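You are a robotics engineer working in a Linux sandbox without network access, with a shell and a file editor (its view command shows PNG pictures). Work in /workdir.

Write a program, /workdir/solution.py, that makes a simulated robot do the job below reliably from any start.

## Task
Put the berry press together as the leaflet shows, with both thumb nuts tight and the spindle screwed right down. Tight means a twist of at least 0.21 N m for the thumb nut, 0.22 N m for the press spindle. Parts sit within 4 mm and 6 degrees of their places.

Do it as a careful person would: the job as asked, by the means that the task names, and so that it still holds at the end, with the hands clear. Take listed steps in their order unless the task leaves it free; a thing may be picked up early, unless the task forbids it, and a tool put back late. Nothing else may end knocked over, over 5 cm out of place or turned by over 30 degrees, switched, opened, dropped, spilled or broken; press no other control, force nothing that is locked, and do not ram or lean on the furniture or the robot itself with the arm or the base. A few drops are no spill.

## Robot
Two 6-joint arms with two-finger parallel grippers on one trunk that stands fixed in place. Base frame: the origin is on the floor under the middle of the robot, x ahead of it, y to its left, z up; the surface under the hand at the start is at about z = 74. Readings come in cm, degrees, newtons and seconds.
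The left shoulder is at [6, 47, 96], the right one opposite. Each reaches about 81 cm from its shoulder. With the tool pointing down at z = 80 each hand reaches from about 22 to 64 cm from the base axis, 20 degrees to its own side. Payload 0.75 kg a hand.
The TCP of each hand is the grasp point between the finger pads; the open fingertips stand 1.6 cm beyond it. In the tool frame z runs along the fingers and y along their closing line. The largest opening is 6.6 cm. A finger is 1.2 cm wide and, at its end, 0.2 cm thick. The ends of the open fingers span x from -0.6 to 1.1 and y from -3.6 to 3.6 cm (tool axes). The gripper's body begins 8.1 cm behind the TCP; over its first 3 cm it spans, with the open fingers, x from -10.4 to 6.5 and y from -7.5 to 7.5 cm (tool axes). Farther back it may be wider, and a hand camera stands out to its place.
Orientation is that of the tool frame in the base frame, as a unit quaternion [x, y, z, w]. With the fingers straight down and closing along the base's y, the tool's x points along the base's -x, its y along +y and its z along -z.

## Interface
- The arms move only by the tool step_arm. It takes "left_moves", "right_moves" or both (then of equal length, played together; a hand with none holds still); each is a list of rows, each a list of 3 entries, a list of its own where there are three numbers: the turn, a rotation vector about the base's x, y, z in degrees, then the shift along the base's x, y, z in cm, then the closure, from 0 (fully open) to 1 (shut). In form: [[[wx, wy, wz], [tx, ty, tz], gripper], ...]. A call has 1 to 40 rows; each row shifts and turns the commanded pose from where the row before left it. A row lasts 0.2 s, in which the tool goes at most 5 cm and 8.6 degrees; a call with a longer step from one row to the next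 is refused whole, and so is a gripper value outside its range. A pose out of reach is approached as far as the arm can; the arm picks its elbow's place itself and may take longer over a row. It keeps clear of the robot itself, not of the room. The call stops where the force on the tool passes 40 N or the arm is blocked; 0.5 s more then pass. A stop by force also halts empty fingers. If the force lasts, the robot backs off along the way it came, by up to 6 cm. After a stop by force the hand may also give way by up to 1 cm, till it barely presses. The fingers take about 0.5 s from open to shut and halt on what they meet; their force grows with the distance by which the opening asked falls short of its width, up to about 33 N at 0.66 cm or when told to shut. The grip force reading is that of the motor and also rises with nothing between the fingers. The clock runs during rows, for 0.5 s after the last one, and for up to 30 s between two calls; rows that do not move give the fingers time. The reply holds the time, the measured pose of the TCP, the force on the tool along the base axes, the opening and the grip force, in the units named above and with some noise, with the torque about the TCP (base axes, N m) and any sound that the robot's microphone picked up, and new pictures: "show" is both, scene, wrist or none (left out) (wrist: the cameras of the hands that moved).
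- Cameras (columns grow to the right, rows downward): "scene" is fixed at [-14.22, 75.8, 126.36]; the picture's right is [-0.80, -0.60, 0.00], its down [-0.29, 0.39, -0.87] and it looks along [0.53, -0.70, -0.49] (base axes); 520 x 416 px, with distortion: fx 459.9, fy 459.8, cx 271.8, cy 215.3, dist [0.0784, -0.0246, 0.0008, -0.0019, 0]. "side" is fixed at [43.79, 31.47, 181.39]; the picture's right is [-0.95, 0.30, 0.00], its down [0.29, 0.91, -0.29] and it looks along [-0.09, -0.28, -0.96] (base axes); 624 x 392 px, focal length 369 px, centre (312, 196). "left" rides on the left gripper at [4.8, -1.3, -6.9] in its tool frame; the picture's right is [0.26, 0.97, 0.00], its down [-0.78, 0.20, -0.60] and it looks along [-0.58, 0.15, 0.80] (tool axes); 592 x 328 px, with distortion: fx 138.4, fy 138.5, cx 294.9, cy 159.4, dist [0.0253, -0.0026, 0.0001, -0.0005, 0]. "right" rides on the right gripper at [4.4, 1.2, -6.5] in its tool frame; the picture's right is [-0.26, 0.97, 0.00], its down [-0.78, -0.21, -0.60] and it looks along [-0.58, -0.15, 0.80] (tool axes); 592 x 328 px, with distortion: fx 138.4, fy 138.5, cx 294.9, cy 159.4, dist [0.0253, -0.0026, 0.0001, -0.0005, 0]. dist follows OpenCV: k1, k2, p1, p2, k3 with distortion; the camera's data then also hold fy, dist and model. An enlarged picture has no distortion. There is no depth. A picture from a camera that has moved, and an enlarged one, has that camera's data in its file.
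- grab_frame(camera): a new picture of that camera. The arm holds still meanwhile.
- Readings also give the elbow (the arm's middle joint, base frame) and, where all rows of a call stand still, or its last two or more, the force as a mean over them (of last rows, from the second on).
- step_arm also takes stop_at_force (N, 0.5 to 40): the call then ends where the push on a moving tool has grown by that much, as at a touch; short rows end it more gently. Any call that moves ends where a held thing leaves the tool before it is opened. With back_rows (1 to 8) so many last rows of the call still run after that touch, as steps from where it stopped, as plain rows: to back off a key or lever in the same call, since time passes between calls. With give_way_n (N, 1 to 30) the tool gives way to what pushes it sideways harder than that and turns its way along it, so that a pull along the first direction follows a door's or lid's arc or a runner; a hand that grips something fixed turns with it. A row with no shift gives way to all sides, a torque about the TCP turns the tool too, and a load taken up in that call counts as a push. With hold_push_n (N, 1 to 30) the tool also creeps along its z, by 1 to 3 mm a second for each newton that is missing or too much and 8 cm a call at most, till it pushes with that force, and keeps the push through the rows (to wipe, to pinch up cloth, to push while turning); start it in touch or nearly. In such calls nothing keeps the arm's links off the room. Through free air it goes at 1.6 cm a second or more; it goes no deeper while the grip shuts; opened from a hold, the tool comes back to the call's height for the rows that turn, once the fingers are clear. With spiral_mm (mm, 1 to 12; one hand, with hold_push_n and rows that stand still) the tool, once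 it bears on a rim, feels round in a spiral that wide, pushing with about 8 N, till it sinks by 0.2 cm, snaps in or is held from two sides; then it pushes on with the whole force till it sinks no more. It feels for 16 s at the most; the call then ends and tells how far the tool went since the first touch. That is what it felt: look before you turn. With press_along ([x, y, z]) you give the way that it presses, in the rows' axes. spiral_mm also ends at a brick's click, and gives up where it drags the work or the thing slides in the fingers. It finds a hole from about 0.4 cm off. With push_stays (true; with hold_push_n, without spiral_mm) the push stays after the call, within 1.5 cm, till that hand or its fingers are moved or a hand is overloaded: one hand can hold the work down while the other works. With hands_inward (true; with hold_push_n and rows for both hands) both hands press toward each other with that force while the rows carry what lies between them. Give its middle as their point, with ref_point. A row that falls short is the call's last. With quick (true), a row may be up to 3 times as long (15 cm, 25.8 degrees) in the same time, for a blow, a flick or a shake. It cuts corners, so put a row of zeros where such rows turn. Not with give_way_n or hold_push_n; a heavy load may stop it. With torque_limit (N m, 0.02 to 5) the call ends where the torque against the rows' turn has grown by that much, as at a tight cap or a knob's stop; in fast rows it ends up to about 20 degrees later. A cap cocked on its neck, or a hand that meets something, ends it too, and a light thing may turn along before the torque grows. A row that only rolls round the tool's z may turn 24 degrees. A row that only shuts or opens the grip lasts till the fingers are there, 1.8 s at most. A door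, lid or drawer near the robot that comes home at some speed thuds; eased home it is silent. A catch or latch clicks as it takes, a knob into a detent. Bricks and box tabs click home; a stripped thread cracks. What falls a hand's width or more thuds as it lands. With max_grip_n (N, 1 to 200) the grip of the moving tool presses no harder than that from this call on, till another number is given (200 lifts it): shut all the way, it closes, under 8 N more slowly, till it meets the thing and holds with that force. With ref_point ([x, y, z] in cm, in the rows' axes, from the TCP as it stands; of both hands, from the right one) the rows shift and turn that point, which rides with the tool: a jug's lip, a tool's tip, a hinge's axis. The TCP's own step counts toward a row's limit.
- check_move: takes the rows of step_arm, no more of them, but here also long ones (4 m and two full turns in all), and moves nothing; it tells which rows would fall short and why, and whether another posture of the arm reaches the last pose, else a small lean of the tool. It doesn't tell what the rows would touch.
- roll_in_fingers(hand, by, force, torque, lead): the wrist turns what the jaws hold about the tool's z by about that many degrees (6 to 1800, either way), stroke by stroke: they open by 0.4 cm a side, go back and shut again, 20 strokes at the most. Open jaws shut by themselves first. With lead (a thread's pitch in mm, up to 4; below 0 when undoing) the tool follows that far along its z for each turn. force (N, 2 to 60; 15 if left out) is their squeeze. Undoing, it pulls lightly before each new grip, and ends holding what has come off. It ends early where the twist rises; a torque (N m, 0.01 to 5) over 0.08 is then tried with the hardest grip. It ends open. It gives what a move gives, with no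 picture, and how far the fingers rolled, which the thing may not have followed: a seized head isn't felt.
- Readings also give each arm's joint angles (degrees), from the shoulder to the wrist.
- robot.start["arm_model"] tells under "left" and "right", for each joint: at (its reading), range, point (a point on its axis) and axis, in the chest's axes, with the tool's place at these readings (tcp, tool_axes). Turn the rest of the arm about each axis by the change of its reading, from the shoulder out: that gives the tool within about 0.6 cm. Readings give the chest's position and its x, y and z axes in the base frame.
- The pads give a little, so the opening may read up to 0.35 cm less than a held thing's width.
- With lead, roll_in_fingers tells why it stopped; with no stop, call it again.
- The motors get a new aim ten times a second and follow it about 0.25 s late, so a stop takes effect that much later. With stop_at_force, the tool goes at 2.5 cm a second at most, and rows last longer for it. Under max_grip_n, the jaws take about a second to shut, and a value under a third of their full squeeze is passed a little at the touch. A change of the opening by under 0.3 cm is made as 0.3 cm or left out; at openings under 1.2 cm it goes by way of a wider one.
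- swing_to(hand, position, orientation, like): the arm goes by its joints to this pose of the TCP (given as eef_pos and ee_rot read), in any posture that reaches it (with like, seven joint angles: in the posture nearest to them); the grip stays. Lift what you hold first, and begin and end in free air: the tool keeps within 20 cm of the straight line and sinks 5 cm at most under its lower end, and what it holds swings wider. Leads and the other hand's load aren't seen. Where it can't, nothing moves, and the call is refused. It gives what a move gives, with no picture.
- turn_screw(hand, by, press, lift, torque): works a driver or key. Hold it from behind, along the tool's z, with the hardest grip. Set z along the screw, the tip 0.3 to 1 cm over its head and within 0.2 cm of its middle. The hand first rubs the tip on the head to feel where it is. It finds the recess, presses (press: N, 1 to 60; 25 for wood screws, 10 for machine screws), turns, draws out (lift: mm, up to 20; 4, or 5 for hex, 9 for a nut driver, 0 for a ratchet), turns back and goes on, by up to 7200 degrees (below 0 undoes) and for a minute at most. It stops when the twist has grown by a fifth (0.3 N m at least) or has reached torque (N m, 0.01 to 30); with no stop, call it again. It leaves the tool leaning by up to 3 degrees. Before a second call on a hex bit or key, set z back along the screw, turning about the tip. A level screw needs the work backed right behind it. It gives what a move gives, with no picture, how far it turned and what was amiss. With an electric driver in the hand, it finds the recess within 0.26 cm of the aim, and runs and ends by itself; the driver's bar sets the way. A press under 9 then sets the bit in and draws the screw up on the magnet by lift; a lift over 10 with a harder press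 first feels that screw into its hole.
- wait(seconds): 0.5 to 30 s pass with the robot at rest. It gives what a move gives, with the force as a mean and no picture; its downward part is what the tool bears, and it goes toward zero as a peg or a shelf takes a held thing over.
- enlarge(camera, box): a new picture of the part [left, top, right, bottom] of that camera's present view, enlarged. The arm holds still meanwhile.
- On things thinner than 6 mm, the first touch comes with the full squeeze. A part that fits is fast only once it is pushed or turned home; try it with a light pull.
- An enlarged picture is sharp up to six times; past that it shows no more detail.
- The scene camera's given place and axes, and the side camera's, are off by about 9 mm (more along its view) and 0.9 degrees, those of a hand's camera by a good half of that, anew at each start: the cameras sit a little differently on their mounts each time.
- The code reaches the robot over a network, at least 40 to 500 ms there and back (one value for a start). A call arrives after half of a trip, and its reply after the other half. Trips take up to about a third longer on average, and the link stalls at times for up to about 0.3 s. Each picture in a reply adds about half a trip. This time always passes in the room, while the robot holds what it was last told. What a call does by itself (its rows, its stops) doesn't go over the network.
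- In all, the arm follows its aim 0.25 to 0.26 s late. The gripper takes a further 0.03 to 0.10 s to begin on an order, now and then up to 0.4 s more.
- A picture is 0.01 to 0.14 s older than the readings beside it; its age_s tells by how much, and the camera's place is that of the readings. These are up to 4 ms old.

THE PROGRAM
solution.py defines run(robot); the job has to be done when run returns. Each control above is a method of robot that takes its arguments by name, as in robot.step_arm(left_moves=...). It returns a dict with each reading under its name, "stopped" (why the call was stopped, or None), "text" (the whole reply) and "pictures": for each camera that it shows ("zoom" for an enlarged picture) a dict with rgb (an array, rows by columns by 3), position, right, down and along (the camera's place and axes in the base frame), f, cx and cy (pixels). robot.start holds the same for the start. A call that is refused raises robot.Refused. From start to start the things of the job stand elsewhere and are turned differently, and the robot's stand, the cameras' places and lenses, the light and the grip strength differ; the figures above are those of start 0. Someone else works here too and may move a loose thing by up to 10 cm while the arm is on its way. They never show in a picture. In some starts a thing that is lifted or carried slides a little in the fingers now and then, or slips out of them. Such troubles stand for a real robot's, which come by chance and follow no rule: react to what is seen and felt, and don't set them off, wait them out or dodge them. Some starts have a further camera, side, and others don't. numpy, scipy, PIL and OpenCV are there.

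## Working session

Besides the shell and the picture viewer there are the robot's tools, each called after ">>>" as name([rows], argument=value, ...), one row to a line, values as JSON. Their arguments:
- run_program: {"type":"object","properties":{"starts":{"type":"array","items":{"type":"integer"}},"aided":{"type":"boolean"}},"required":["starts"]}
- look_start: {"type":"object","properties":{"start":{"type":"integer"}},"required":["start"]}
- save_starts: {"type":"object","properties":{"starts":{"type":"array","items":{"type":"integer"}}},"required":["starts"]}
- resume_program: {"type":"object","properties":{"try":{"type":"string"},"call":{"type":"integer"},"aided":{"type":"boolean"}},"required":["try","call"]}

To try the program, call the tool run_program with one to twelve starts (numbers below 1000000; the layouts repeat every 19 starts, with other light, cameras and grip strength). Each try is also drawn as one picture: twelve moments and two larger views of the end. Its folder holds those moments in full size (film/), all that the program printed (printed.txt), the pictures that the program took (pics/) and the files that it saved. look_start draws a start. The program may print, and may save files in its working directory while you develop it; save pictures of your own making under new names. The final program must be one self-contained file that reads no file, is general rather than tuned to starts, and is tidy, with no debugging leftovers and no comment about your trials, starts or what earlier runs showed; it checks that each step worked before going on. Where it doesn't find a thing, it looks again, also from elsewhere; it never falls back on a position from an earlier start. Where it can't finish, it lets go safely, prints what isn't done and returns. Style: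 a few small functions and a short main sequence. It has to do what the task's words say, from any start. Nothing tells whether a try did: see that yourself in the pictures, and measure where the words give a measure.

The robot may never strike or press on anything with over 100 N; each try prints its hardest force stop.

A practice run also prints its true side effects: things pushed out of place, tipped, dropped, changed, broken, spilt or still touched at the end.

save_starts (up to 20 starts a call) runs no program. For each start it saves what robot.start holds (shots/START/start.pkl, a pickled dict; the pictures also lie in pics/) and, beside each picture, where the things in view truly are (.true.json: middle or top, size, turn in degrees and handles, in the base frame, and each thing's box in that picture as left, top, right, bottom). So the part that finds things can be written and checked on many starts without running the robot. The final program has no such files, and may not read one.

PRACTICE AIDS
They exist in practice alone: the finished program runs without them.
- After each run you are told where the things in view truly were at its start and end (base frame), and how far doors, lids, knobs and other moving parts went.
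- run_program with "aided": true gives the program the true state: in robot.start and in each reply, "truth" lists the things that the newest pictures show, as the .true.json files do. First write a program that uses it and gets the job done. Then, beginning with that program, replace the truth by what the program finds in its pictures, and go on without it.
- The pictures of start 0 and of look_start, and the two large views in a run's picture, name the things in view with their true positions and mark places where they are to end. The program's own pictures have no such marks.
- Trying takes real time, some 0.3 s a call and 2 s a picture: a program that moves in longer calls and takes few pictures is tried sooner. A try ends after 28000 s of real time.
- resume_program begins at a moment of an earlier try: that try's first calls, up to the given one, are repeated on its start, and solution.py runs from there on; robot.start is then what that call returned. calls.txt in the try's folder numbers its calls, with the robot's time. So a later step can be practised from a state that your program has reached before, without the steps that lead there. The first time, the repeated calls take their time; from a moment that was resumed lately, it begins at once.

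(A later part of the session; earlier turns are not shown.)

```bash
cd /workdir && cat dev/core.py dev/arm.py
```

```text
from collections import namedtuple

import cv2
import numpy as np
from scipy.spatial import cKDTree
from scipy.spatial.transform import Rotation


# ------------------------------------------------------------------ poses (4 x 4; cm and degrees)

def shift(x=0., y=0., z=0.):
    T = np.eye(4)
    T[:3, 3] = x, y, z
    return T


def motion(steps):
    """Poses from steps: a shift and a rotation vector."""
    steps = np.array(steps, float)
    T = np.tile(np.eye(4), steps.shape[:-1] + (1, 1))
    T[..., :3, :3] = Rotation.from_rotvec(steps[..., 3:], degrees=True).as_matrix()
    T[..., :3, 3] = steps[..., :3]
    return T


def turn(axis, angles):
    """Turns about the x (0), y (1) or z (2) axis."""
    c, s = np.cos(np.radians(angles)), np.sin(np.radians(angles))
    i, j = (axis + 1) % 3, (axis + 2) % 3
    T = np.tile(np.eye(4), np.shape(angles) + (1, 1))
    T[..., i, i], T[..., i, j], T[..., j, i], T[..., j, j] = c, -s, s, c
    return T


def rx(angles): return turn(0, angles)
def ry(angles): return turn(1, angles)
def rz(angles): return turn(2, angles)


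inv, norm = np.linalg.inv, np.linalg.norm
UP = np.array([0., 0., 1.])


def unit(v):
    return v / (norm(v, axis=-1, keepdims=True) + 1e-12)


def carry(T, points):
    return np.asarray(points, float) @ np.swapaxes(T[..., :3, :3], -1, -2) + (T[:3, 3] if T.ndim == 2 else T[..., None, :3, 3])


def gap(A, B):
    """The step (world axes) from pose A to pose B."""
    between = Rotation.from_matrix(B[..., :3, :3] @ np.swapaxes(A[..., :3, :3], -1, -2))
    return np.concatenate([B[..., :3, 3] - A[..., :3, 3], between.as_rotvec(degrees=True)], -1)


def nudge(T, steps):
    """Pose T after steps in world axes."""
    U = motion(steps) @ T
    U[..., :3, 3] = T[..., :3, 3] + np.asarray(steps)[..., :3]
    return U


def lean(T):
    """Angle between a pose's z and the vertical."""
    return np.degrees(np.arccos(np.clip(T[..., 2, 2], -1, 1)))


def heading(T):
    return np.degrees(np.arctan2(T[1, 0] - T[0, 1], T[0, 0] + T[1, 1]))


def grid(*axes):
    return np.stack(np.meshgrid(*axes, indexing='ij'), -1).reshape(-1, len(axes))


def span(half, step):
    n = int(np.ceil(half / step - 1e-9))
    return np.arange(-n, n + 1) * step


def spread(shifts, turns, frame=shift()):
    """Covariance of a step with these deviations along and about a frame's axes."""
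    change = gap(shift(), frame @ motion(np.eye(6) / 100) @ inv(frame)).T * 100
    return change * np.r_[np.ones(3) * shifts, np.ones(3) * turns] ** 2 @ change.T


# ------------------------------------------------------------------ shapes

COLOUR = dict(  # of a side, of a top
    oak=((180, 130, 80), (225, 185, 130)), beech=((190, 155, 110), (230, 200, 150)), board=((110, 85, 65), (135, 100, 82)), table=((88, 112, 94),) * 2,
    blue=((45, 60, 75), (90, 112, 138)), steel=((65, 68, 70), (215, 215, 215)), brass=((160, 125, 35), (230, 195, 80)),
    dark=((40, 40, 42),) * 2, hole=((40, 28, 20),) * 2, rod=((100, 88, 80),) * 2, bright=((205, 205, 208),) * 2,
    mirror=((205, 195, 185),) * 2, shade=((50, 58, 68),) * 2)


class Solid:
    """A convex body spanned over a stack of rings of points."""

    def __init__(self, stuff, rings, smooth=False):
        rings = np.asarray(rings, float)
        self.stuff, self.points = stuff, rings.reshape(-1, 3)
        self.centre = self.points.mean(0)
        self.radius = norm(self.points - self.centre, axis=1).max()
        after = np.roll(rings, -1, 1)
        sides = np.cross(after[1:] - rings[:-1], rings[1:] - after[:-1])
        caps = np.cross(rings[[0, -1]], after[[0, -1]]).sum(1)
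        normals = unit(np.vstack([sides.reshape(-1, 3), caps]))
        on = np.vstack([rings[:-1].reshape(-1, 3), rings[[0, -1], 0]])
        self.normals = normals * np.sign(((on - self.centre) * normals).sum(1))[:, None]
        self.offsets = (self.normals * on).sum(1)
        m, n = rings.shape[:2]
        face = np.arange((m - 1) * n).reshape(m - 1, n)
        below, above = np.vstack([np.full(n, face.size), face]), np.vstack([face, np.full(n, face.size + 1)])
        self.a = np.vstack([self.points, rings[:-1].reshape(-1, 3)])
        self.b = np.vstack([after.reshape(-1, 3), rings[1:].reshape(-1, 3)])
        self.faces = np.c_[np.r_[below.ravel(), face.ravel()], np.r_[above.ravel(), np.roll(face, 1, 1).ravel()]]
        self.crease = np.r_[np.ones(m * n, bool), np.full(face.size, not smooth)]


def block(stuff, levels, at=shift()):
    """levels: (half x, half y, z) from the bottom up."""
    return Solid(stuff, carry(at, [[(x, y, z), (-x, y, z), (-x, -y, z), (x, -y, z)] for x, y, z in levels]))


def box(stuff, xs, ys, zs):
    return block(stuff, [(np.ptp(xs) / 2, np.ptp(ys) / 2, z) for z in zs], shift(np.mean(xs), np.mean(ys)))


def lathe(stuff, levels, at=shift(), n=24):
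    """levels: (radius, z) from the bottom up."""
    a, k = np.arange(n) * 2 * np.pi / n, 2 / (1 + np.cos(np.pi / n))
    return Solid(stuff, carry(at, [np.c_[k * r * np.cos(a), k * r * np.sin(a), np.full(n, z)] for r, z in levels]), True)


def rounded(stuff, x, y, z0, z1, r):
    """A block whose edges are so round that only its outline shows."""
    corner = np.radians(np.repeat([0, 90, 180, 270], 3) + np.tile([0, 45, 90], 4))
    inner = np.repeat([(1, 1), (-1, 1), (-1, -1), (1, -1)], 3, axis=0) * [x - r, y - r]
    levels = [(0.1, z0), (0.7, z0 + 0.3 * r), (1, z0 + r), (1, z1 - r), (0.7, z1 - 0.3 * r), (0.1, z1)]
    solid = Solid(stuff, [np.c_[inner + k * r * np.c_[np.cos(corner), np.sin(corner)], np.full(12, z)] for k, z in levels])
    solid.crease[:] = False
    return solid


def ring(stuff, profile, n=8):
    """A ring of n straight walls with this cross-section (distance from the axis, z)."""
    t = np.tan(np.pi / n)
    return [Solid(stuff, carry(rz(360 * k / n), [[(r, s * t * r, z) for r, z in profile] for s in (-1, 1)])) for k in range(n)]


class Model:
    """Solids that move together, with their edges (from a to b) and a cloud of points along these."""

    def __init__(self, solids):
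        self.solids = solids
        self.a, self.b, self.crease = (np.concatenate([getattr(s, k) for s in solids]) for k in ('a', 'b', 'crease'))
        self.normals = np.concatenate([s.normals[s.faces] for s in solids])
        self.centres, self.radii = np.array([s.centre for s in solids]), np.array([s.radius for s in solids])
        dense = np.vstack([np.linspace(a, b, int(norm(b - a) / 0.4) + 2) for a, b in zip(self.a, self.b)])
        self.cloud = dense[np.unique(np.round(dense / 0.5), axis=0, return_index=True)[1]]
        self.low, self.high = self.a.min(0), self.a.max(0)
        self.middle, self.corners = (self.low + self.high) / 2, grid(*np.c_[self.low, self.high])


def cast(scene, eye, rays):
    """Depth, colour, index in the scene (a list of model and pose) and gloss of what each ray from the eye meets first."""
    depth, colour, which, glossy = np.full(len(rays), 1e3), np.zeros((len(rays), 3)), np.full(len(rays), -1), np.zeros(len(rays), bool)
    for index, (model, T) in enumerate(scene):
        origin, ways = carry(inv(T), eye), rays @ T[:3, :3]
        to = model.centres - origin
        near = (to * to).sum(1) - (ways @ to.T) ** 2 < model.radii ** 2
        for k in np.flatnonzero(near.any(0)):
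            solid, i = model.solids[k], np.flatnonzero(near[:, k])
            slope = ways[i] @ solid.normals.T
            t = (solid.offsets - solid.normals @ origin) / np.where(slope == 0, 1e-9, slope)
            entries = np.where(slope < 0, t, -1e9)
            entry = entries.max(1)
            hit = (entry < np.where(slope >= 0, t, 1e9).min(1)) & (entry > 0) & (entry < depth[i] - 1e-4)
            lit = np.clip(solid.normals[entries[hit].argmax(1)] @ T[2, :3], 0, 1) ** 4
            i = i[hit]
            depth[i], which[i], colour[i], glossy[i] = entry[hit], index, np.c_[1 - lit, lit] @ COLOUR[solid.stuff], solid.stuff in ('brass', 'mirror')
    return depth, colour, which, glossy


# ------------------------------------------------------------------ edges in pictures

Edges = namedtuple('Edges', 'thing point along step')


def balance(across):
    """Weights by which edges of each direction count about alike, however long they are."""
    way = np.round(np.arctan2(across[:, 1], across[:, 0]) * 6 / np.pi).astype(int) % 6
    weight = (np.bincount(way)[way] + len(way) / 20 + 2) ** -0.7
    return weight / weight.sum()


class View:
    """A picture without distortion. `read` is the camera's pose as given, `pose` as believed."""

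    def __init__(self, picture):
        self.f = np.array([picture['f'], picture.get('fy', picture['f'])])
        self.c = np.array([picture['cx'], picture['cy']]) - 0.5
        rgb = np.ascontiguousarray(picture['rgb'])
        self.size, valid = np.array(rgb.shape[1::-1]), np.ones(rgb.shape[:2], np.uint8)
        if picture.get('dist') is not None:
            K = np.array([[self.f[0], 0, self.c[0]], [0, self.f[1], self.c[1]], [0, 0, 1]])
            maps = cv2.initUndistortRectifyMap(K, np.array(picture['dist'], float), None, K, tuple(self.size), cv2.CV_32FC1)
            rgb = cv2.remap(rgb, *maps, cv2.INTER_CUBIC, borderMode=cv2.BORDER_REPLICATE)
            valid = cv2.remap(valid, *maps, cv2.INTER_NEAREST)
        self.valid = cv2.erode(np.pad(valid, 1), np.ones((7, 7)))
        self.rgb, self.maps = cv2.GaussianBlur(rgb.astype(np.float32), (0, 0), 0.8), {}
        self.read = shift(*picture['position'])
        self.read[:3, :3] = Rotation.from_matrix(np.c_[picture['right'], picture['down'], picture['along']]).as_matrix()
        self.pose = self.read

    def project(self, points):
        p = carry(inv(self.pose), points)
        return p[..., :2] / np.maximum(p[..., 2:], 0.05) * self.f + self.c

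    def rays(self, pixels):
        return unit(np.c_[(pixels - self.c) / self.f, np.ones(len(pixels))]) @ self.pose[:3, :3].T

    def inside(self, pixels):
        u, v = np.clip(pixels + 1.5, 0, self.size + 1).astype(int).T
        return self.valid[v, u] > 0

    def colours(self, pixels):
        return cv2.remap(self.rgb, pixels.astype(np.float32), None, cv2.INTER_LINEAR, borderMode=cv2.BORDER_REPLICATE)

    def frame(self, points, most):
        """The box to enlarge, by `most` times at the most, so that it holds these points."""
        pixels = np.clip(self.project(points), 0, self.size)
        half = self.size / 2 * np.clip(((np.ptp(pixels, axis=0) + 16) / self.size).max(), 1 / most, 1)
        middle = np.clip((pixels.min(0) + pixels.max(0)) / 2, half, self.size - half)
        return np.round(np.r_[middle - half, middle + half]).astype(int).tolist()

    def across(self, point, along):
        """The normals of edges in the picture."""
        return unit(self.project(point + 0.01 * along) - self.project(point))[:, ::-1] * [1, -1]

    def outline(self, scene, wanted, spacing=4):
        """Points on the visible edges of the wanted things, with the step of colour to be expected at each.

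        The picture supplies the brightness of what is glossy, and the colour of what lies far behind an edge."""
        eye, found = self.pose[:3, 3], []
        for index in wanted:
            model, T = scene[index]
            front = np.einsum('efk,ek->ef', model.normals, carry(inv(T), eye) - model.a) > 0
            edge = np.where(model.crease, front.any(1), front[:, 0] != front[:, 1])
            a, b = carry(T, model.a[edge]), carry(T, model.b[edge])
            depth = np.maximum(((a + b) / 2 - eye) @ self.pose[:3, 2], 4)
            length = np.minimum(norm(self.project(a) - self.project(b), axis=1), 2 * norm(a - b, axis=1) * self.f[0] / depth)
            total = np.r_[0, np.cumsum(length)]
            marks = np.arange(spacing / 2, total[-1], spacing)
            k = np.searchsorted(total, marks) - 1
            found.append((np.full(len(k), index), a[k] + ((marks - total[k]) / length[k])[:, None] * (b - a)[k], unit(b - a)[k]))
        thing, point, along = (np.concatenate(x) for x in zip(*found))
        keep = self.inside(self.project(point)) & ((point - eye) @ self.pose[:3, 2] > 3.5)
        thing, point, along = thing[keep], point[keep], along[keep]
        pixel, across = self.project(point), self.across(point, along)
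        beside = np.vstack([self.rays(pixel + s * across) for s in (-0.05, 0.05, -1.2, 1.2)])
        depth, colour, which, glossy = (x.reshape(4, len(point), *x.shape[1:]) for x in cast(scene, eye, beside))
        distance = norm(point - eye, axis=1)
        aside = np.array([[-1], [1], [-1], [1]]) * np.where(glossy, 1 + 0.15 * self.f[0] / distance, 6)
        seen = self.colours(pixel + aside[..., None] * across) if len(point) else colour
        colour[glossy] *= np.clip(seen[glossy, :1] / colour[glossy, :1], 0.3, 1.3)
        colour = np.where(((which <= 0) & (depth > distance + 12))[..., None], seen, colour)
        step = colour[1] - colour[0]
        keep = (np.abs(depth[:2].min(0) - distance) < 0.15) & (norm(step, axis=1) > 18)
        keep &= norm(step - colour[3] + colour[2], axis=1) < 0.6 * norm(step, axis=1)
        return Edges(thing[keep], point[keep], along[keep], step[keep])

    def match(self, edges, reach):
        """For each edge point: the normal, how many pixels along it the picture has that edge, and a weight."""
        across = self.across(edges.point, edges.along)
        comb = grid(np.arange(-reach - 2, reach + 3), [-1.3, 0, 1.3])
        pixels = self.project(edges.point)[:, None] + comb @ np.stack([across, across[:, ::-1] * [1, -1]], 1)
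        colour = self.colours(pixels).reshape(len(across), -1, 3, 3).mean(2)
        change = np.einsum('ntc,nc->nt', colour[:, 2:] - colour[:, :-2], unit(edges.step))
        strength = 2 * change / (colour[:, 2:] + colour[:, :-2] + 60).mean(2)
        worth = np.minimum(strength[:, 1:-1], 0.5) * (change[:, 1:-1] >= change[:, :-2]) * (change[:, 1:-1] > change[:, 2:])
        t = np.arange(-reach, reach + 1)
        i, k = np.arange(len(across)), (worth * np.exp(-(t / reach) ** 2)).argmax(1)
        before, peak, after = change[i, k], change[i, k + 1], change[i, k + 2]
        miss = t[k] + np.clip(0.5 * (before - after) / np.minimum(before - 2 * peak + after, -1e-6), -0.5, 0.5)
        return across, miss, np.clip((worth[i, k] - 0.05) / 0.2, 0, 1)

    def pull(self, point, across, frame):
        """Pixels that edge points move along their normals per step in a frame's axes."""
        p = carry(inv(self.pose), point)
        g = across * self.f / p[:, 2:]
        way = np.c_[g, -(g * p[:, :2]).sum(1) / p[:, 2]] @ self.pose[:3, :3].T @ frame[:3, :3]
        return np.c_[way, np.radians(np.cross(carry(inv(frame), point), way))]

    def edge_map(self, tint, sector, scale):
        """A shrunken map of how strong a step of this tint and direction is near each pixel."""
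        if (tint, scale) not in self.maps:
            small = cv2.resize(self.rgb, None, fx=scale, fy=scale, interpolation=cv2.INTER_AREA)
            tinted, level = small @ unit(np.array(tint, np.float32)), 4 * small.mean(2) + 120
            self.maps[tint, scale] = [cv2.Sobel(tinted, -1, *d) / level for d in ((1, 0), (0, 1))]
        if (tint, sector, scale) not in self.maps:
            (gx, gy), c, s = self.maps[tint, scale], float(np.cos(sector * np.pi / 8)), float(np.sin(sector * np.pi / 8))
            strength = np.clip((gx * c + gy * s - 1.2 * np.abs(gy * c - gx * s)) * 1000, 0, 255).astype(np.uint8)
            self.maps[tint, sector, scale] = np.pad(cv2.GaussianBlur(cv2.dilate(strength, np.ones((3, 3))), (3, 3), 0.7), 1)
        return self.maps[tint, sector, scale]

    def rate(self, edges, moves, slack):
        """How well the edges lie on the picture's, to within `slack` pixels, after each of the moves."""
        if not len(edges.point):
            return np.zeros(len(moves))
        across, scale = self.across(edges.point, edges.along), min(1., 2. / slack)
        sectors = np.round(np.arctan2(across[:, 1], across[:, 0]) * 8 / np.pi) % 16
        tints = np.round(edges.step / np.abs(edges.step).max(1, keepdims=True))
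        keys, key_of = np.unique(np.c_[tints, sectors].astype(int), axis=0, return_inverse=True)
        maps = np.array([self.edge_map(tuple(key[:3]), key[3], scale) for key in keys])
        K = np.diag([*self.f * scale, 1])
        K[:2, 2] = (self.c + 0.5) * scale + 1
        cameras = (K @ (inv(self.pose) @ moves)[:, :3]).astype(np.float32)
        points, weights, scores = np.c_[edges.point, np.ones(len(across))].T.astype(np.float32), np.float32(balance(across) / 255), []
        for chunk in np.array_split(cameras, 1 + len(moves) * len(across) // 200000):
            p = chunk @ points
            u, v = (np.clip(p[:, i] / np.maximum(p[:, 2], 0.1), 0, maps.shape[2 - i] - 1).astype(np.int32) for i in (0, 1))
            scores.append(maps[key_of.ravel(), v, u] @ weights)
        return np.concatenate(scores)
from world import *


# ------------------------------------------------------------------ one arm
# Joints: waist, shoulder (from upright), elbow (from straight), forearm roll, wrist pitch, wrist roll.

STIFFNESS = 2.3                                            # of shoulder and elbow, N m per degree
STICTION = np.array([0.13, 0.95, 0.42, 0.1, 0.12, 0.1])  # how far a joint's aim must lead it before it moves
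DRAG = np.array([0, -0.33, -0.03, 0, 0, 0])                # the lead in the middle of that band
SAG = np.array([0, 0.55, 0.5, 0, 0, 0])                    # a further lag, which the force doesn't show
LIMITS = np.array([[-150, -60, 10, -170, 8, -172], [150, 79, 150, 170, 123, 172]])


class Mishap(Exception):
    """Something went wrong that is worth another try."""


def ease(s):
    s = np.clip(s, 0, 1)
    return s * s * (3 - 2 * s)


class Hand:
    """An arm with its gripper and camera, in the world's frame.

    errors: true less read, as learnt from the pictures: six joints, the shoulder's place, a step of the camera's mount."""

    def __init__(self, robot, side, base):
        self.robot, self.side, self.base = robot, side, base
        model = robot.start['arm_model'][side]
        points = np.array(model['point'] + [model['tcp']])[[1, 3, 5, 7]]
        self.shoulder, self.lengths = points[0] + robot.start['chest position'], norm(np.diff(points, axis=0), axis=1)
        self.first_doubt = np.diag(np.square([1.5, 1.5, 2, 4, 3, 4, 1.2, 1.2, 0.6, 0, 0, 0, 0, 0, 0]))
        self.errors, self.doubt = np.zeros(15), self.first_doubt + np.diag(np.square([0] * 9 + [0.35, 0.35, 0.6, 0.4, 0.4, 0.4]))
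        self.stray, self.closure, self.load, self.hold, self.hop = np.zeros(15), 0., None, None, None
        self.read = self.aim = self.solve(self.read_pose(robot.start))
        self.drift = 10
        self.note(robot.start)
        self.mount = inv(self.read_pose(robot.start)) @ View(robot.start['pictures'][side]).read
        self.lens = View(robot.start['pictures'][side])

    # -- kinematics in the robot's base frame, and in the world's

    def chain(self, q):
        upper, fore, hand = self.lengths
        waist, shoulder, elbow, roll, pitch, twist = np.moveaxis(q, -1, 0)
        return shift(*self.shoulder) @ rz(waist) @ ry(shoulder) @ shift(z=upper) @ ry(elbow) @ shift(z=fore) @ rz(roll) @ ry(pitch) @ shift(z=hand) @ rz(twist)

    def solve(self, T, least_bend=0):
        upper, fore, hand = self.lengths
        x, y, z = np.moveaxis(T[..., :3, 3] - hand * T[..., :3, 2] - self.shoulder, -1, 0)
        elbow = np.arccos(np.clip((x * x + y * y + z * z - upper ** 2 - fore ** 2) / (2 * upper * fore), -1, np.cos(np.radians(least_bend))))
        shoulder = np.arctan2(np.hypot(x, y), z) - np.arctan2(fore * np.sin(elbow), upper + fore * np.cos(elbow))
        R = ry(-np.degrees(shoulder + elbow)) @ rz(-np.degrees(np.arctan2(y, x))) @ T
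        return np.degrees(np.stack([np.arctan2(y, x), shoulder, elbow, np.arctan2(R[..., 1, 2], R[..., 0, 2]),
                                    np.arccos(np.clip(R[..., 2, 2], -1, 1)), np.arctan2(R[..., 2, 1], -R[..., 2, 0])], -1))

    @property
    def stand(self):
        """The robot's base frame, as this arm has found it."""
        return self.base @ shift(*self.errors[6:9])

    def tool_at(self, read, errors=None):
        errors = self.errors if errors is None else errors
        return self.base @ shift(*errors[6:9]) @ self.chain(read + errors[:6])

    def camera_at(self, read, errors=None):
        errors = self.errors if errors is None else errors
        return self.tool_at(read, errors) @ self.mount @ motion(errors[9:])

    def joints_for(self, tools, least_bend=25):
        """The readings at which the tool truly has these poses, or comes as near as it can."""
        return np.clip(self.solve(inv(self.stand) @ tools, least_bend + self.errors[2]) - self.errors[:6], *LIMITS)

    def own_room(self, tools, openings):
        """How far the robot will reckon the gripper to be from its platform; it doesn't go where they would touch."""
        return gripper_room(carry(inv(self.chain(self.joints_for(tools))), PLATFORM_EDGE), openings[:, None]).min(-1) + 0.3

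    def slopes(self, pose_at):
        """Steps of the tool or the camera, in its own axes, per unit of each error."""
        moved = np.array([pose_at(self.read, self.errors + 0.01 * e) for e in np.eye(15)])
        return gap(shift(), inv(pose_at(self.read)) @ moved).T / 0.01

    @property
    def pose(self):
        return self.tool_at(self.read)

    @property
    def holding(self):
        return self.opening > self.hop.width - 0.55

    def strain(self, tools):
        """How awkward these tool poses are for the arm; infinite where it can't hold them well."""
        _, shoulder, elbow, roll, pitch, twist = np.moveaxis(self.joints_for(tools), -1, 0)
        cost = (np.maximum(48 - elbow, 0) / 16) ** 2 + (np.maximum(36 - elbow, 0) / 5) ** 2 + ((180 - lean(tools)) / 40) ** 2 + (roll / 60) ** 2 + (20 / pitch) ** 2 + (twist / 150) ** 4
        fine = (elbow > 26) & (elbow < 135) & (shoulder < 77) & (np.abs(roll) < 150) & (pitch > 16) & (pitch < 118) & (np.abs(twist) < 165)
        return np.where(fine & (lean(tools) > 95), cost, np.inf)

    # -- readings

    def read_pose(self, reply):
        T = shift(*reply[self.side + '_eef_pos'])
        T[:3, :3] = Rotation.from_quat(reply[self.side + '_ee_rot']).as_matrix()
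        return T

    def moved_to(self, read):
        travel = np.abs(read - self.read).max()
        self.doubt = self.doubt + np.diag(np.square([0.1] * 6 + [0.06] * 3 + [0] * 6)) * (0.05 + travel / 30)
        self.read, self.drift = read, self.drift + (travel / 10) ** 2
        self.carry_load()

    def carry_load(self):
        if self.load:
            self.load.pose = self.pose @ self.hold

    def note(self, reply, free=True):
        """Takes a reply in. In free air the force tells how far shoulder and elbow lag, and so where the motors aim."""
        self.moved_to(self.solve(self.read_pose(reply)))
        self.opening, self.torque = reply[self.side + '_finger_gap'], np.array(reply[self.side + '_ft_torque'])
        self.force = np.array(reply.get(self.side + '_mean force', reply[self.side + '_contact_force']))
        wrists = self.chain(self.read + np.vstack([np.zeros(6), np.eye(6) / 100])) @ [0, 0, -self.lengths[2], 1]
        weight = self.load.kind.weight if self.load else 0
        self.lead = (wrists[0] - wrists[1:])[:, :3] @ (self.force + weight * UP) * np.degrees(1) / STIFFNESS * [0, 1, 1, 0, 0, 0]
        if free:
            self.drift = (self.drift + 0.05) / (self.drift + 1.05)
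            self.aim = self.aim + self.drift * (self.read + self.lead - self.aim)
        if np.abs(self.read + self.lead - self.aim).max() > 8:
            self.aim = self.read + self.lead

    # -- moving

    def leads(self, path):
        """How far the aims have to lead on this way through joint readings."""
        reach = norm(carry(self.chain(path[-1]), [0, 0, -10])[:2] - self.shoulder[:2])
        slip, leads = np.zeros(6), []
        for step in np.diff(path, axis=0, prepend=[self.read]):
            slip = np.clip(slip + step / 0.12, -1, 1)
            leads.append((DRAG + slip * STICTION) * [1, reach / 55, 1, 1, 1, 1])
        return np.array(leads)

    def rows_to(self, aims):
        poses = self.chain(np.vstack([self.aim, aims]) - SAG)
        steps, self.aim = gap(poses[:-1], poses[1:]), aims[-1]
        parts = np.ceil(np.maximum(norm(steps[:, :3], axis=1) / 4.9, norm(steps[:, 3:], axis=1) / 8.5) + 1e-6).astype(int)
        return [[list(step[3:]), list(step[:3]), self.closure] for step in np.repeat(steps / parts[:, None], parts, axis=0)]

    def send(self, rows, free, **options):
        for first in range(0, len(rows), 40):
            reply = self.robot.step_arm(**{self.side + '_moves': rows[first:first + 40]}, **options)
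            self.note(reply, free and first + 40 >= len(rows))
            if reply['stopped']:
                self.aim, self.drift = self.read + self.lead, 10
                return reply['stopped']

    def follow(self, path, free=True, **options):
        """Runs through joint readings, a row each; tells why it was stopped, if it was. free: no touch is expected."""
        stopped = self.send(self.rows_to(path + self.leads(path)) + [[[0, 0, 0], [0, 0, 0], self.closure]] * 2, free, **options)
        if stopped and self.hop:
            self.note(self.robot.wait(seconds=0.6), False)
        if self.load and not self.holding:
            raise Mishap(f'the {self.load.kind.name} slipped out of the fingers')
        if stopped and free:
            raise Mishap(stopped)
        return stopped

    def line(self, *goals, pace=1.5):
        """Joint readings along straight ways from pose to pose, at about `pace` cm a row."""
        poses = [self.pose]
        for goal in goals:
            step = gap(poses[-1], goal)
            rows = int(np.ceil(max(norm(step[:3]) / pace, norm(step[3:]) / 4) + 1e-6))
            poses += list(nudge(poses[-1], ease(np.arange(1, rows + 1) / rows)[:, None] * step))
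        return self.joints_for(np.array(poses[1:]))

    def off(self, goal):
        """How far the tool, or the foot of its load, is beside where this pose has it; height counts less."""
        points = carry(self.hold, self.load.kind.foot) if self.load else [[0, 0, 1]]
        return norm((carry(goal, points) - carry(self.pose, points)) * [1, 1, 0.3], axis=1).max()

    def move(self, goal, within=0.3, pace=1.5, free=True):
        """Goes straight to a pose; tries again while it is farther off than that."""
        for _ in range(4):
            self.follow(self.line(goal, pace=pace), free)
            if self.off(goal) < within:
                break

    def haul(self, way):
        """Takes the tool along a way against a steady drag: the aims move on by what is still missing of the next short step.
        Fingers that push ease off upward where they bear down, which would add to the drag."""
        start, length = self.pose, norm(way)
        self.follow(self.line(shift(*unit(way) * 0.5) @ start), False)
        for _ in range(10 + int(2 * length)):
            moved = (self.pose - start)[:3, 3]
            done, rise = moved @ unit(way), 0 if self.hop.width else np.clip(moved[2] + 0.04 * self.force[2], -0.3, 1)
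            missing = self.joints_for(shift(*unit(way) * (done + 0.7) + rise * UP) @ start) - self.read
            aims = np.linspace(self.aim, self.aim + missing * [2 if self.hop.width else 1, 1, 1, 1, 1, 0.5], 4)[1:]
            if done > length - 0.3 or self.send(self.rows_to(aims), False):
                break

    def open_to(self, opening, at=None, **options):
        """Moves the fingers, with the joints at rest in the middle of their friction."""
        rows = self.rows_to((self.read if at is None else self.joints_for(at)) + self.leads(self.read[None]))
        self.closure = float(np.clip(1 - opening / WIDEST, 0, 1))
        self.send(rows + [[[0, 0, 0], [0, 0, 0], self.closure]], False, **options)

    def picture(self, points=None):
        """What the hand's camera sees; enlarged to these points, if any are given."""
        if points is None:
            view = View(self.robot.grab_frame(camera=self.side)['pictures'][self.side])
        else:
            self.lens.pose = self.camera_at(self.read)
            view = View(self.robot.enlarge(camera=self.side, box=self.lens.frame(points, 5))['pictures']['zoom'])
        self.moved_to(self.solve(view.read @ inv(self.mount)))
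        view.source, view.joints, view.opening, view.pose = self, self.read, self.opening, self.camera_at(self.read)
        return view

    def limbs(self):
        """The arm's bulk, as models with their poses."""
        q = self.read + self.errors[:6]
        upper = self.stand @ shift(*self.shoulder) @ rz(q[0]) @ ry(q[1])
        return [(LIMB, upper), (LIMB, upper @ shift(z=self.lengths[0]) @ ry(q[2])), (BODY_MODEL, self.pose)]


class Eye:
    """The fixed camera."""

    def __init__(self, robot, base):
        self.robot, self.lens = robot, View(robot.start['pictures']['scene'])
        self.pose, self.doubt, self.stray = base @ self.lens.read, spread(1.2, 1.2), np.zeros(6)

    def picture(self, points):
        self.lens.pose = self.pose
        view = View(self.robot.enlarge(camera='scene', box=self.lens.frame(points, 6))['pictures']['zoom'])
        view.source, view.pose = self, self.pose
        return view
```

```bash
cd /workdir && cat dev/act.py dev/main.py
```

```text
from see import *


# ------------------------------------------------------------------ getting about, and finding things

PARKED = np.array([0, -5, 90, 0, 80, 0.])
LOOKOUTS = [(-12, 18, 0), (-9, -14, 0), (-12, -28, 0), (4, -30, 0), (-14, -5, 0), (-8, -40, 0), (-8, 40, 0), (5, 25, 0), (10, 0, 0)]
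FAINT = 0.3  # with less support than this a part isn't where it is believed to be


def park(bench, hand):
    if norm(hand.read - PARKED) > 10:
        hand.follow(route(hand, PARKED, bench.cloud(hand.load)))


def travel(bench, hand, tool):
    """Takes a hand to a pose, or to somewhat above it where it is too narrow to go there without a look. The other hand makes way."""
    park(bench, bench.hands[hand is bench.hands[0]])
    cloud, rises = bench.cloud(hand.load), np.arange(0, 9, 1.)
    tools = nudge(tool, np.outer(rises, [0, 0, 1, 0, 0, 0]))
    worth = np.minimum(clearance(hand, tools, cloud), 2) - rises / 15 - 2 * np.isinf(hand.strain(tools))
    hand.follow(route(hand, hand.joints_for(tools[worth.argmax()]), cloud))


def get_bearings(bench):
    """Calibrates each hand's camera on its fingers, and finds all cameras' places from the board."""
    for hand in bench.hands:
        views = [hand.picture()]
        bench.calibrate(views)
        for opening in (1.5, 3.5):
            hand.open_to(opening)
            views.append(hand.picture(carry(hand.pose, grid([-1, 1.5], [-2.5, 2.5], [-3, 2]))))
        bench.calibrate(views)
        hand.open_to(WIDEST)
        bench.look(hand)
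    for hand in bench.hands:
        park(bench, hand)
    bench.set_eye()
    bench.lookouts = list(LOOKOUTS)


def missing(bench):
    return [kind for kind in (HOOP, BEAM, RAM, POST, STAVE, SPINDLE, NUT) for _ in range(len(bench.seats[kind]) - sum(part.kind is kind for part in bench.parts))]


def view_from_above(bench, target, distance, slant=0):
    """Brings the nearer hand's camera over a place; returns that hand, or None if neither gets there."""
    for hand in sorted(bench.hands, key=lambda hand: norm(carry(hand.stand, hand.shoulder) - target)):
        tool = viewpoint(hand, target, distance, bench.cloud(), slant)
        if tool is not None:
            travel(bench, hand, tool)
            return hand


def survey(bench):
    """Looks from one lookout after another till all parts are known."""
    while bench.lookouts and missing(bench):
        hand = view_from_above(bench, bench.lookouts.pop(0), 30, RNG.uniform(0, 35) * bool(bench.mishaps))
        if hand:
            if hand.opening < WIDEST - 0.5:
                hand.open_to(WIDEST)
            bench.search(hand, missing(bench))


def forget(bench, part):
    """Gives a part up as lost, to be sought around where it was last."""
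    x, y, _ = part.middle
    bench.parts.remove(part)
    bench.lost.append(part)
    bench.lookouts = [(x + dx, y + dy, 0) for dx, dy in ((0, 0), (-7, 0), (7, 0), (0, -9), (0, 9))] + LOOKOUTS


# ------------------------------------------------------------------ handling

def take_hold(bench, hop):
    """Brings the fingers round the part, as the pictures show it, and shuts them, which centres and squares it."""
    def tool(back=0):
        return backed(part.kind, part.pose @ hop.grasp, back)

    hand, part, pinch = hop.hand, hop.part, shift(PAD_X, 0, 1)
    height = hover_height(part.kind, part.pose, tool())
    if hand.opening > hop.width + PLAY + 0.3:
        hand.open_to(hop.width + PLAY)
    travel(bench, hand, tool(height))
    if hand.opening < hop.width + PLAY - 0.15:
        hand.open_to(hop.width + PLAY)
    fixed = hop.source.rise or part.seat
    part.loosen(spread(0.05 if fixed else 0.25, 1))
    for _ in range(3):
        if bench.look(hand, part) < (FAINT if fixed else max(FAINT, 0.55 - 0.1 * bench.mishaps)) and part is not bench.base:
            forget(bench, part)
            raise Mishap(f'the {part.kind.name} is not where it was')
        if part.strayed_from(hop.source.pose) > 2:
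            raise Mishap(f'the {part.kind.name} lies otherwise than planned')
        off = hand.off(tool(height))
        hand.move(tool(height), 0.25)
        if off < 1.2:
            break
    hand.hop = hop
    hand.move(tool(), 0.2, pace=0.8)
    hand.open_to(0, tool())
    if abs(hand.opening - hop.width + 0.15) > 0.35:
        raise Mishap(f'the fingers missed the {part.kind.name}')
    x, _, z, _, swing, _ = gap(shift(), inv(hand.pose @ pinch) @ tool() @ pinch)
    return pinch @ shift(x, 0, z) @ ry(swing) @ inv(hop.grasp @ pinch)


def pick_up(bench, hop):
    hand, part = hop.hand, hop.part
    hand.hold, hand.load, part.doubt = take_hold(bench, hop), part, 0
    part.loosen(spread((0.15, 0.05, 0.15), (2, 2, 1.5), inv(hand.hold) @ shift(PAD_X, 0, 1)))
    hand.follow(hand.line(shift(z=hop.source.rise + 2) @ hand.pose, pace=0.8), free=not hop.source.rise)


def let_go(hand):
    """Opens the fingers and takes them clear."""
    hop, hand.hop, hand.load = hand.hop, None, None
    hand.open_to(np.clip(hop.width + PLAY, hand.opening, hand.opening + PLAY + 0.4))
    hand.follow(hand.line(backed(hop.part.kind, hand.pose, hover_height(hop.part.kind, hop.part.pose, hand.pose)), pace=0.8))


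def watch_load(bench, hop):
    """Finds how the load lies in the fingers, and where its spot is."""
    hand, part = hop.hand, hop.part
    part.loosen(spread((0.1, 0.02, 0.1), (0.7, 2, 0.5), inv(hand.hold) @ shift(PAD_X, 0, 1)))
    bench.look(hand, part, carry(shift(z=hop.spot.rise) @ hop.spot.pose @ hop.turn, part.kind.model.corners * [1.3, 1.3, 0]))
    slid = gap(hop.grasp, inv(hand.hold))
    if (norm(slid[:3]) > 0.9 or norm(slid[3:]) > 10) and heights(hop)[1] > 0.33:
        hand.hop = hop._replace(grasp=inv(hand.hold))
        raise Mishap(f'the {part.kind.name} has slid in the fingers')


def heights(hop):
    """How far the lowest and the highest edge of the part's foot are over its spot."""
    over = (carry(hop.part.pose, hop.part.kind.foot) - carry(hop.spot.pose @ hop.turn, hop.part.kind.foot))[:, 2]
    return over.min(), over.max()


def sink(hand, bottom, rise):
    """Goes down onto a pose in steps, so short that it never presses hard, till it is there or the load is held up."""
    while (before := hand.pose[2, 3] - bottom[2, 3]) > -0.1:
        wanted = min(np.clip((rise - before) / 3, 0.8, 2), max(before + 0.3, 0.6))
        hand.follow(hand.line(shift(z=before - wanted) @ bottom, pace=0.5), free=False)
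        if before - hand.pose[2, 3] + bottom[2, 3] < 0.35 * wanted or hand.force[2] > 12:
            break


def wiggle_down(hand, bottom):
    """Presses the load lightly on toward a pose, leading it round in small circles, so that it gets past an edge."""
    k, height = np.arange(1, 21)[:, None], hand.pose[2, 3] - bottom[2, 3]
    steps = np.cos(2 * np.pi * (k + [0, 1.25, 0, 0, 0, 0]) / [5, 5, 1, 1, 1, 7]) * [0.35, 0.35, 0, 0, 0, 1.8] * np.minimum(np.minimum(k / 5, 1), (20 - k) / 3)
    steps[:, 2:3] = height - min(1.7, height + 0.5) * np.minimum(k / 12, 1)
    hand.follow(hand.joints_for(nudge(bottom @ hand.hold, steps) @ inv(hand.hold)), free=False)


def lift_off(hop, height):
    """Lifts the load, if it is at its spot, till its foot is this far over that."""
    if norm((hop.part.pose - hop.spot.pose)[:2, 3]) < 3:
        hop.hand.follow(hop.hand.line(shift(z=max(height - heights(hop)[0], 0)) @ hop.hand.pose, pace=0.6), free=False)


def lower(bench, hop):
    """Lowers the load onto its spot. Where it is held up within, it is wiggled; where on the brim, it is lifted and aimed anew,
    in turn nearer to and farther from the fixed camera, which is the direction that the pictures tell least well."""
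    def tool(height, aside=(0, 0)):
        return shift(*aside, height) @ hop.spot.pose @ hop.turn @ inv(hand.hold)

    hand, rise = hop.hand, hop.spot.rise
    travel(bench, hand, tool(rise + 4))
    watch_load(bench, hop)
    for attempt, farther in enumerate((0, 0, 0.12, -0.12, 0.25, -0.25, 0)):
        aside = farther * unit((hop.spot.pose - bench.eye.pose)[:2, 3]) + RNG.standard_normal(2) * 0.025 * min(attempt, 2)
        if heights(hop)[0] > rise:
            hand.move(tool(rise + 1.1), 0.25)
            watch_load(bench, hop)
            hand.move(tool(rise + 0.45, aside), 0.09 if rise else 0.3, pace=0.5)
            hand.follow(hand.line(tool(rise - 0.4, aside), pace=0.4), free=False)
        sink(hand, tool(0, aside), rise)
        if 0.3 < heights(hop)[1] < rise - 0.6:
            wiggle_down(hand, tool(0))
            sink(hand, tool(0), rise)
        bench.base.loosen(sliding(0.1))
        watch_load(bench, hop)
        low, high = heights(hop)
        if high < 0.33:
            return
        lift_off(hop, rise + 1 if high > rise - 0.6 else low + 0.8 * (attempt % 2))
    raise Mishap(f'the {hop.part.kind.name} does not go down')


def put_down(bench, hop):
    """Lowers the load, lets it go, and looks where it has come to rest."""
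    hand, part = hop.hand, hop.part
    hand.hop = hop
    lower(bench, hop)
    let_go(hand)
    part.pose, part.doubt = hop.spot.pose @ hop.turn, 0
    part.loosen(spread((0.1, 0.1, 0.2), 2))
    if bench.look(hand, part) < FAINT:
        forget(bench, part)


def put_away(bench, hop):
    """Puts down a load after a mishap: at first where it was to go, else on a free spot, at the worst just as it hangs."""
    part, cloud = hop.part, bench.cloud(hop.part)
    lift_off(hop, hop.spot.rise + 2)
    onward = bench.mishaps < 3 and plan_onward(bench, hop, [hop.spot])
    onward = onward or plan_onward(bench, hop, parking(bench, part, cloud)) or plan_onward(bench, hop, free_places(bench, part.kind, part.as_it_is, cloud))
    put_down(bench, onward or hop._replace(spot=hop.source, turn=shift()))


def free_hands(bench):
    """After a mishap: gives up what fell, puts down what is still held, and takes the fingers clear."""
    for hand in bench.hands:
        hop, part = hand.hop, hand.load
        if part and not hand.holding:
            (fallen,), _ = dropped(part.kind, part.pose[None], [part.middle[:2]], bench.base.pose)
            part.pose = hop.spot.pose @ hop.turn if norm((part.pose - hop.spot.pose)[:2, 3]) < 1.5 else fallen
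            forget(bench, part)
        elif part:
            put_away(bench, hop)
        if hand.hop:
            let_go(hand)


# ------------------------------------------------------------------ the steps of the job; each is repeated till it tells that it is done

def shift_part(bench, parts, goals):
    """Makes the first hop of the way of one of these parts to one of the goals."""
    hop = plan(bench, parts, goals, whim=min(bench.mishaps, 3))
    if not hop:
        forget(bench, parts[0])
        raise Mishap(f'no grasp is found for the {parts[0].kind.name}')
    pick_up(bench, hop)
    put_down(bench, hop)


def set_aside(bench, part, way=np.zeros((0, 2))):
    """Moves a part to a free place. A beam on its side is let go half turned back, so that it comes to lie flat."""
    rest = BEAM.grounded(ry(45)) if part.kind is BEAM and lean(part.pose) > 60 else part.kind.parks[0][0]
    shift_part(bench, [part], free_places(bench, part.kind, rest, np.vstack([bench.cloud(part), np.c_[way, np.ones(len(way))]])))


def make_room(bench):
    """Clears the base's way."""
    _, blockers, swept = way_in(bench)
    if blockers:
        set_aside(bench, blockers[0], swept)
    return not blockers


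def slide_base(bench, place, within):
    """Pulls or pushes the base toward a place."""
    base = bench.base
    if norm(place - base.pose[:2, 3]) < within:
        return True
    hop, way = plan_slide(bench, place, 4 * bench.mishaps)
    if not hop:
        raise Mishap('no grasp is found for the base')
    take_hold(bench, hop)
    start, before = hop.hand.pose, base.pose
    hop.hand.haul(way)
    bench.adjust(base, np.r_[carry(inv(base.pose), hop.hand.pose[:3, 3]) - carry(inv(base.pose), start[:3, 3]), 0, 0, 0] * [1, 1, 0, 0, 0, 0])
    base.stray = np.zeros(6)
    base.loosen(sliding(0.7))
    let_go(hop.hand)
    bench.look(hop.hand, base)
    if base.strayed_from(before) < 0.3:
        raise Mishap('the base does not move')


def fill(bench, kind, seat, deeper=0.55):
    """Brings a part of this kind into its seat, where it may lie that much deeper."""
    parts = bench.loose(kind)
    for part in parts:
        step = gap(seat.pose, kind.nearest(part.pose, seat.pose) if seat.turns is None else part.pose)
        if norm(step[:2]) < 0.35 and -deeper < step[2] < 0.35 and norm(step[3:5 + (seat.turns is None)]) < 5:
            part.seat = seat
            return True
    if not parts:
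        bench.lookouts = list(LOOKOUTS)
        raise Mishap(f'no {kind.name} is to be seen')
    fallen = [part for part in parts if lean(part.pose) > 60]
    if kind is BEAM and fallen:
        set_aside(bench, parts[0])
    else:
        shift_part(bench, fallen[:1] if kind is STAVE and fallen and bench.mishaps < 4 else parts, [seat])


def turn_once(bench, part, most):
    """One clockwise stroke on a nut or the spindle. Tells after how many degrees the twist stopped it, if it did."""
    def screwed(angle):
        return axis @ shift(z=-pitch * angle / 360) @ rz(-angle) @ inv(axis)

    hop, angle = plan_stroke(bench, part)
    if not hop:
        raise Mishap(f'no grasp is found to turn the {part.kind.name}')
    hand, (pitch, end) = hop.hand, THREADS[part.kind]
    hold, start = take_hold(bench, hop), hand.pose
    axis, pace = shift(*(start @ hold)[:3, 3]), 7.5 if part.pose[2, 3] > end + 0.25 else 5
    tools = [screwed(a) @ start for a in np.r_[2, np.arange(pace, min(angle, most) + 1, pace)]]
    stopped = hand.follow(hand.joints_for(np.array(tools)), free=False, torque_limit=0.29)
    turned, held = (10 - heading(hand.pose @ inv(start))) % 360 - 10, hand.holding
    part.pose = part.pose @ shift(z=-pitch * turned / 360) @ rz(-turned)
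    let_go(hand)
    part.loosen(spread(0.1, (1, 1, 6 if held else 30)))
    bench.base.loosen(sliding(0.15 if held else 0.7))
    return turned if stopped and held else None


def tighten(bench, kind, seat, stops):
    """Turns on till the part is right down, and two strokes in a row have ended at the twist's limit, the second at once."""
    part = next((part for part in bench.parts if part.seat is seat), None)
    if not part:
        fill(bench, kind, seat, 1.3)
        return False
    stops.append(turn_once(bench, part, 270 if set(stops[-2:]) <= {None} else 60))
    return len(stops) > 1 and None not in stops[-2:] and stops[-1] < 40 and part.pose[2, 3] < THREADS[kind][1] + 0.3


def persist(bench, step, *args):
    bench.mishaps = 0
    for _ in range(45):
        try:
            free_hands(bench)
            survey(bench)
            if step(bench, *args):
                return True
        except bench.troubles as mishap:
            bench.mishaps += 1
            print('Trying again:', mishap)
            if bench.mishaps > 7:
                break
    return False
from act import *


# ------------------------------------------------------------------ the job

def steps(bench):
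    """What is to be done, in the leaflet's order: each step's name, function and arguments."""
    yield 'clearing the way for the base', make_room
    for stop in way_in(bench)[0]:
        yield 'drawing the base within reach', slide_base, stop, 1.2
    for kind in SEATS:
        for seat in filling_order(bench, kind):
            yield f'fitting a {kind.name}', fill, kind, seat
            if kind in THREADS:
                yield f'tightening a {kind.name}', tighten, kind, seat, []
    yield 'pushing the base back to its place', slide_base, np.zeros(2), 4.2


def withdraw(bench):
    """Puts down whatever is held, and takes both hands away."""
    for _ in range(4):
        try:
            free_hands(bench)
            for hand in bench.hands:
                park(bench, hand)
            return
        except bench.troubles as mishap:
            print('While withdrawing:', mishap)
    for hand in bench.hands:
        hand.open_to(WIDEST)


def out_of_place(bench):
    """The names of the fitted parts that the fixed camera no longer shows in their seats."""
    press = bench.riders(bench.base)
    view = bench.eye.picture(np.vstack([part.corners for part in press]))
    groups = {kind.name: [bench.index(part) for part in press if part.kind is kind] for kind in SEATS}
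    return [name for name, group in groups.items()
            if group and len(view.outline(bench.scene(view), group).point) > 30 and bench.support(view, group) < 0.2]


def run(robot):
    bench = Bench(robot)
    get_bearings(bench)
    failed = next((name for name, *step in steps(bench) if not persist(bench, *step)), None)
    withdraw(bench)
    undone = [f'{failed} and all that comes after it'] * bool(failed) + [f'a {name} is out of its place' for name in out_of_place(bench)]
    print('Not done: ' + '; '.join(undone) + '.' if undone else 'The press is put together.')
```

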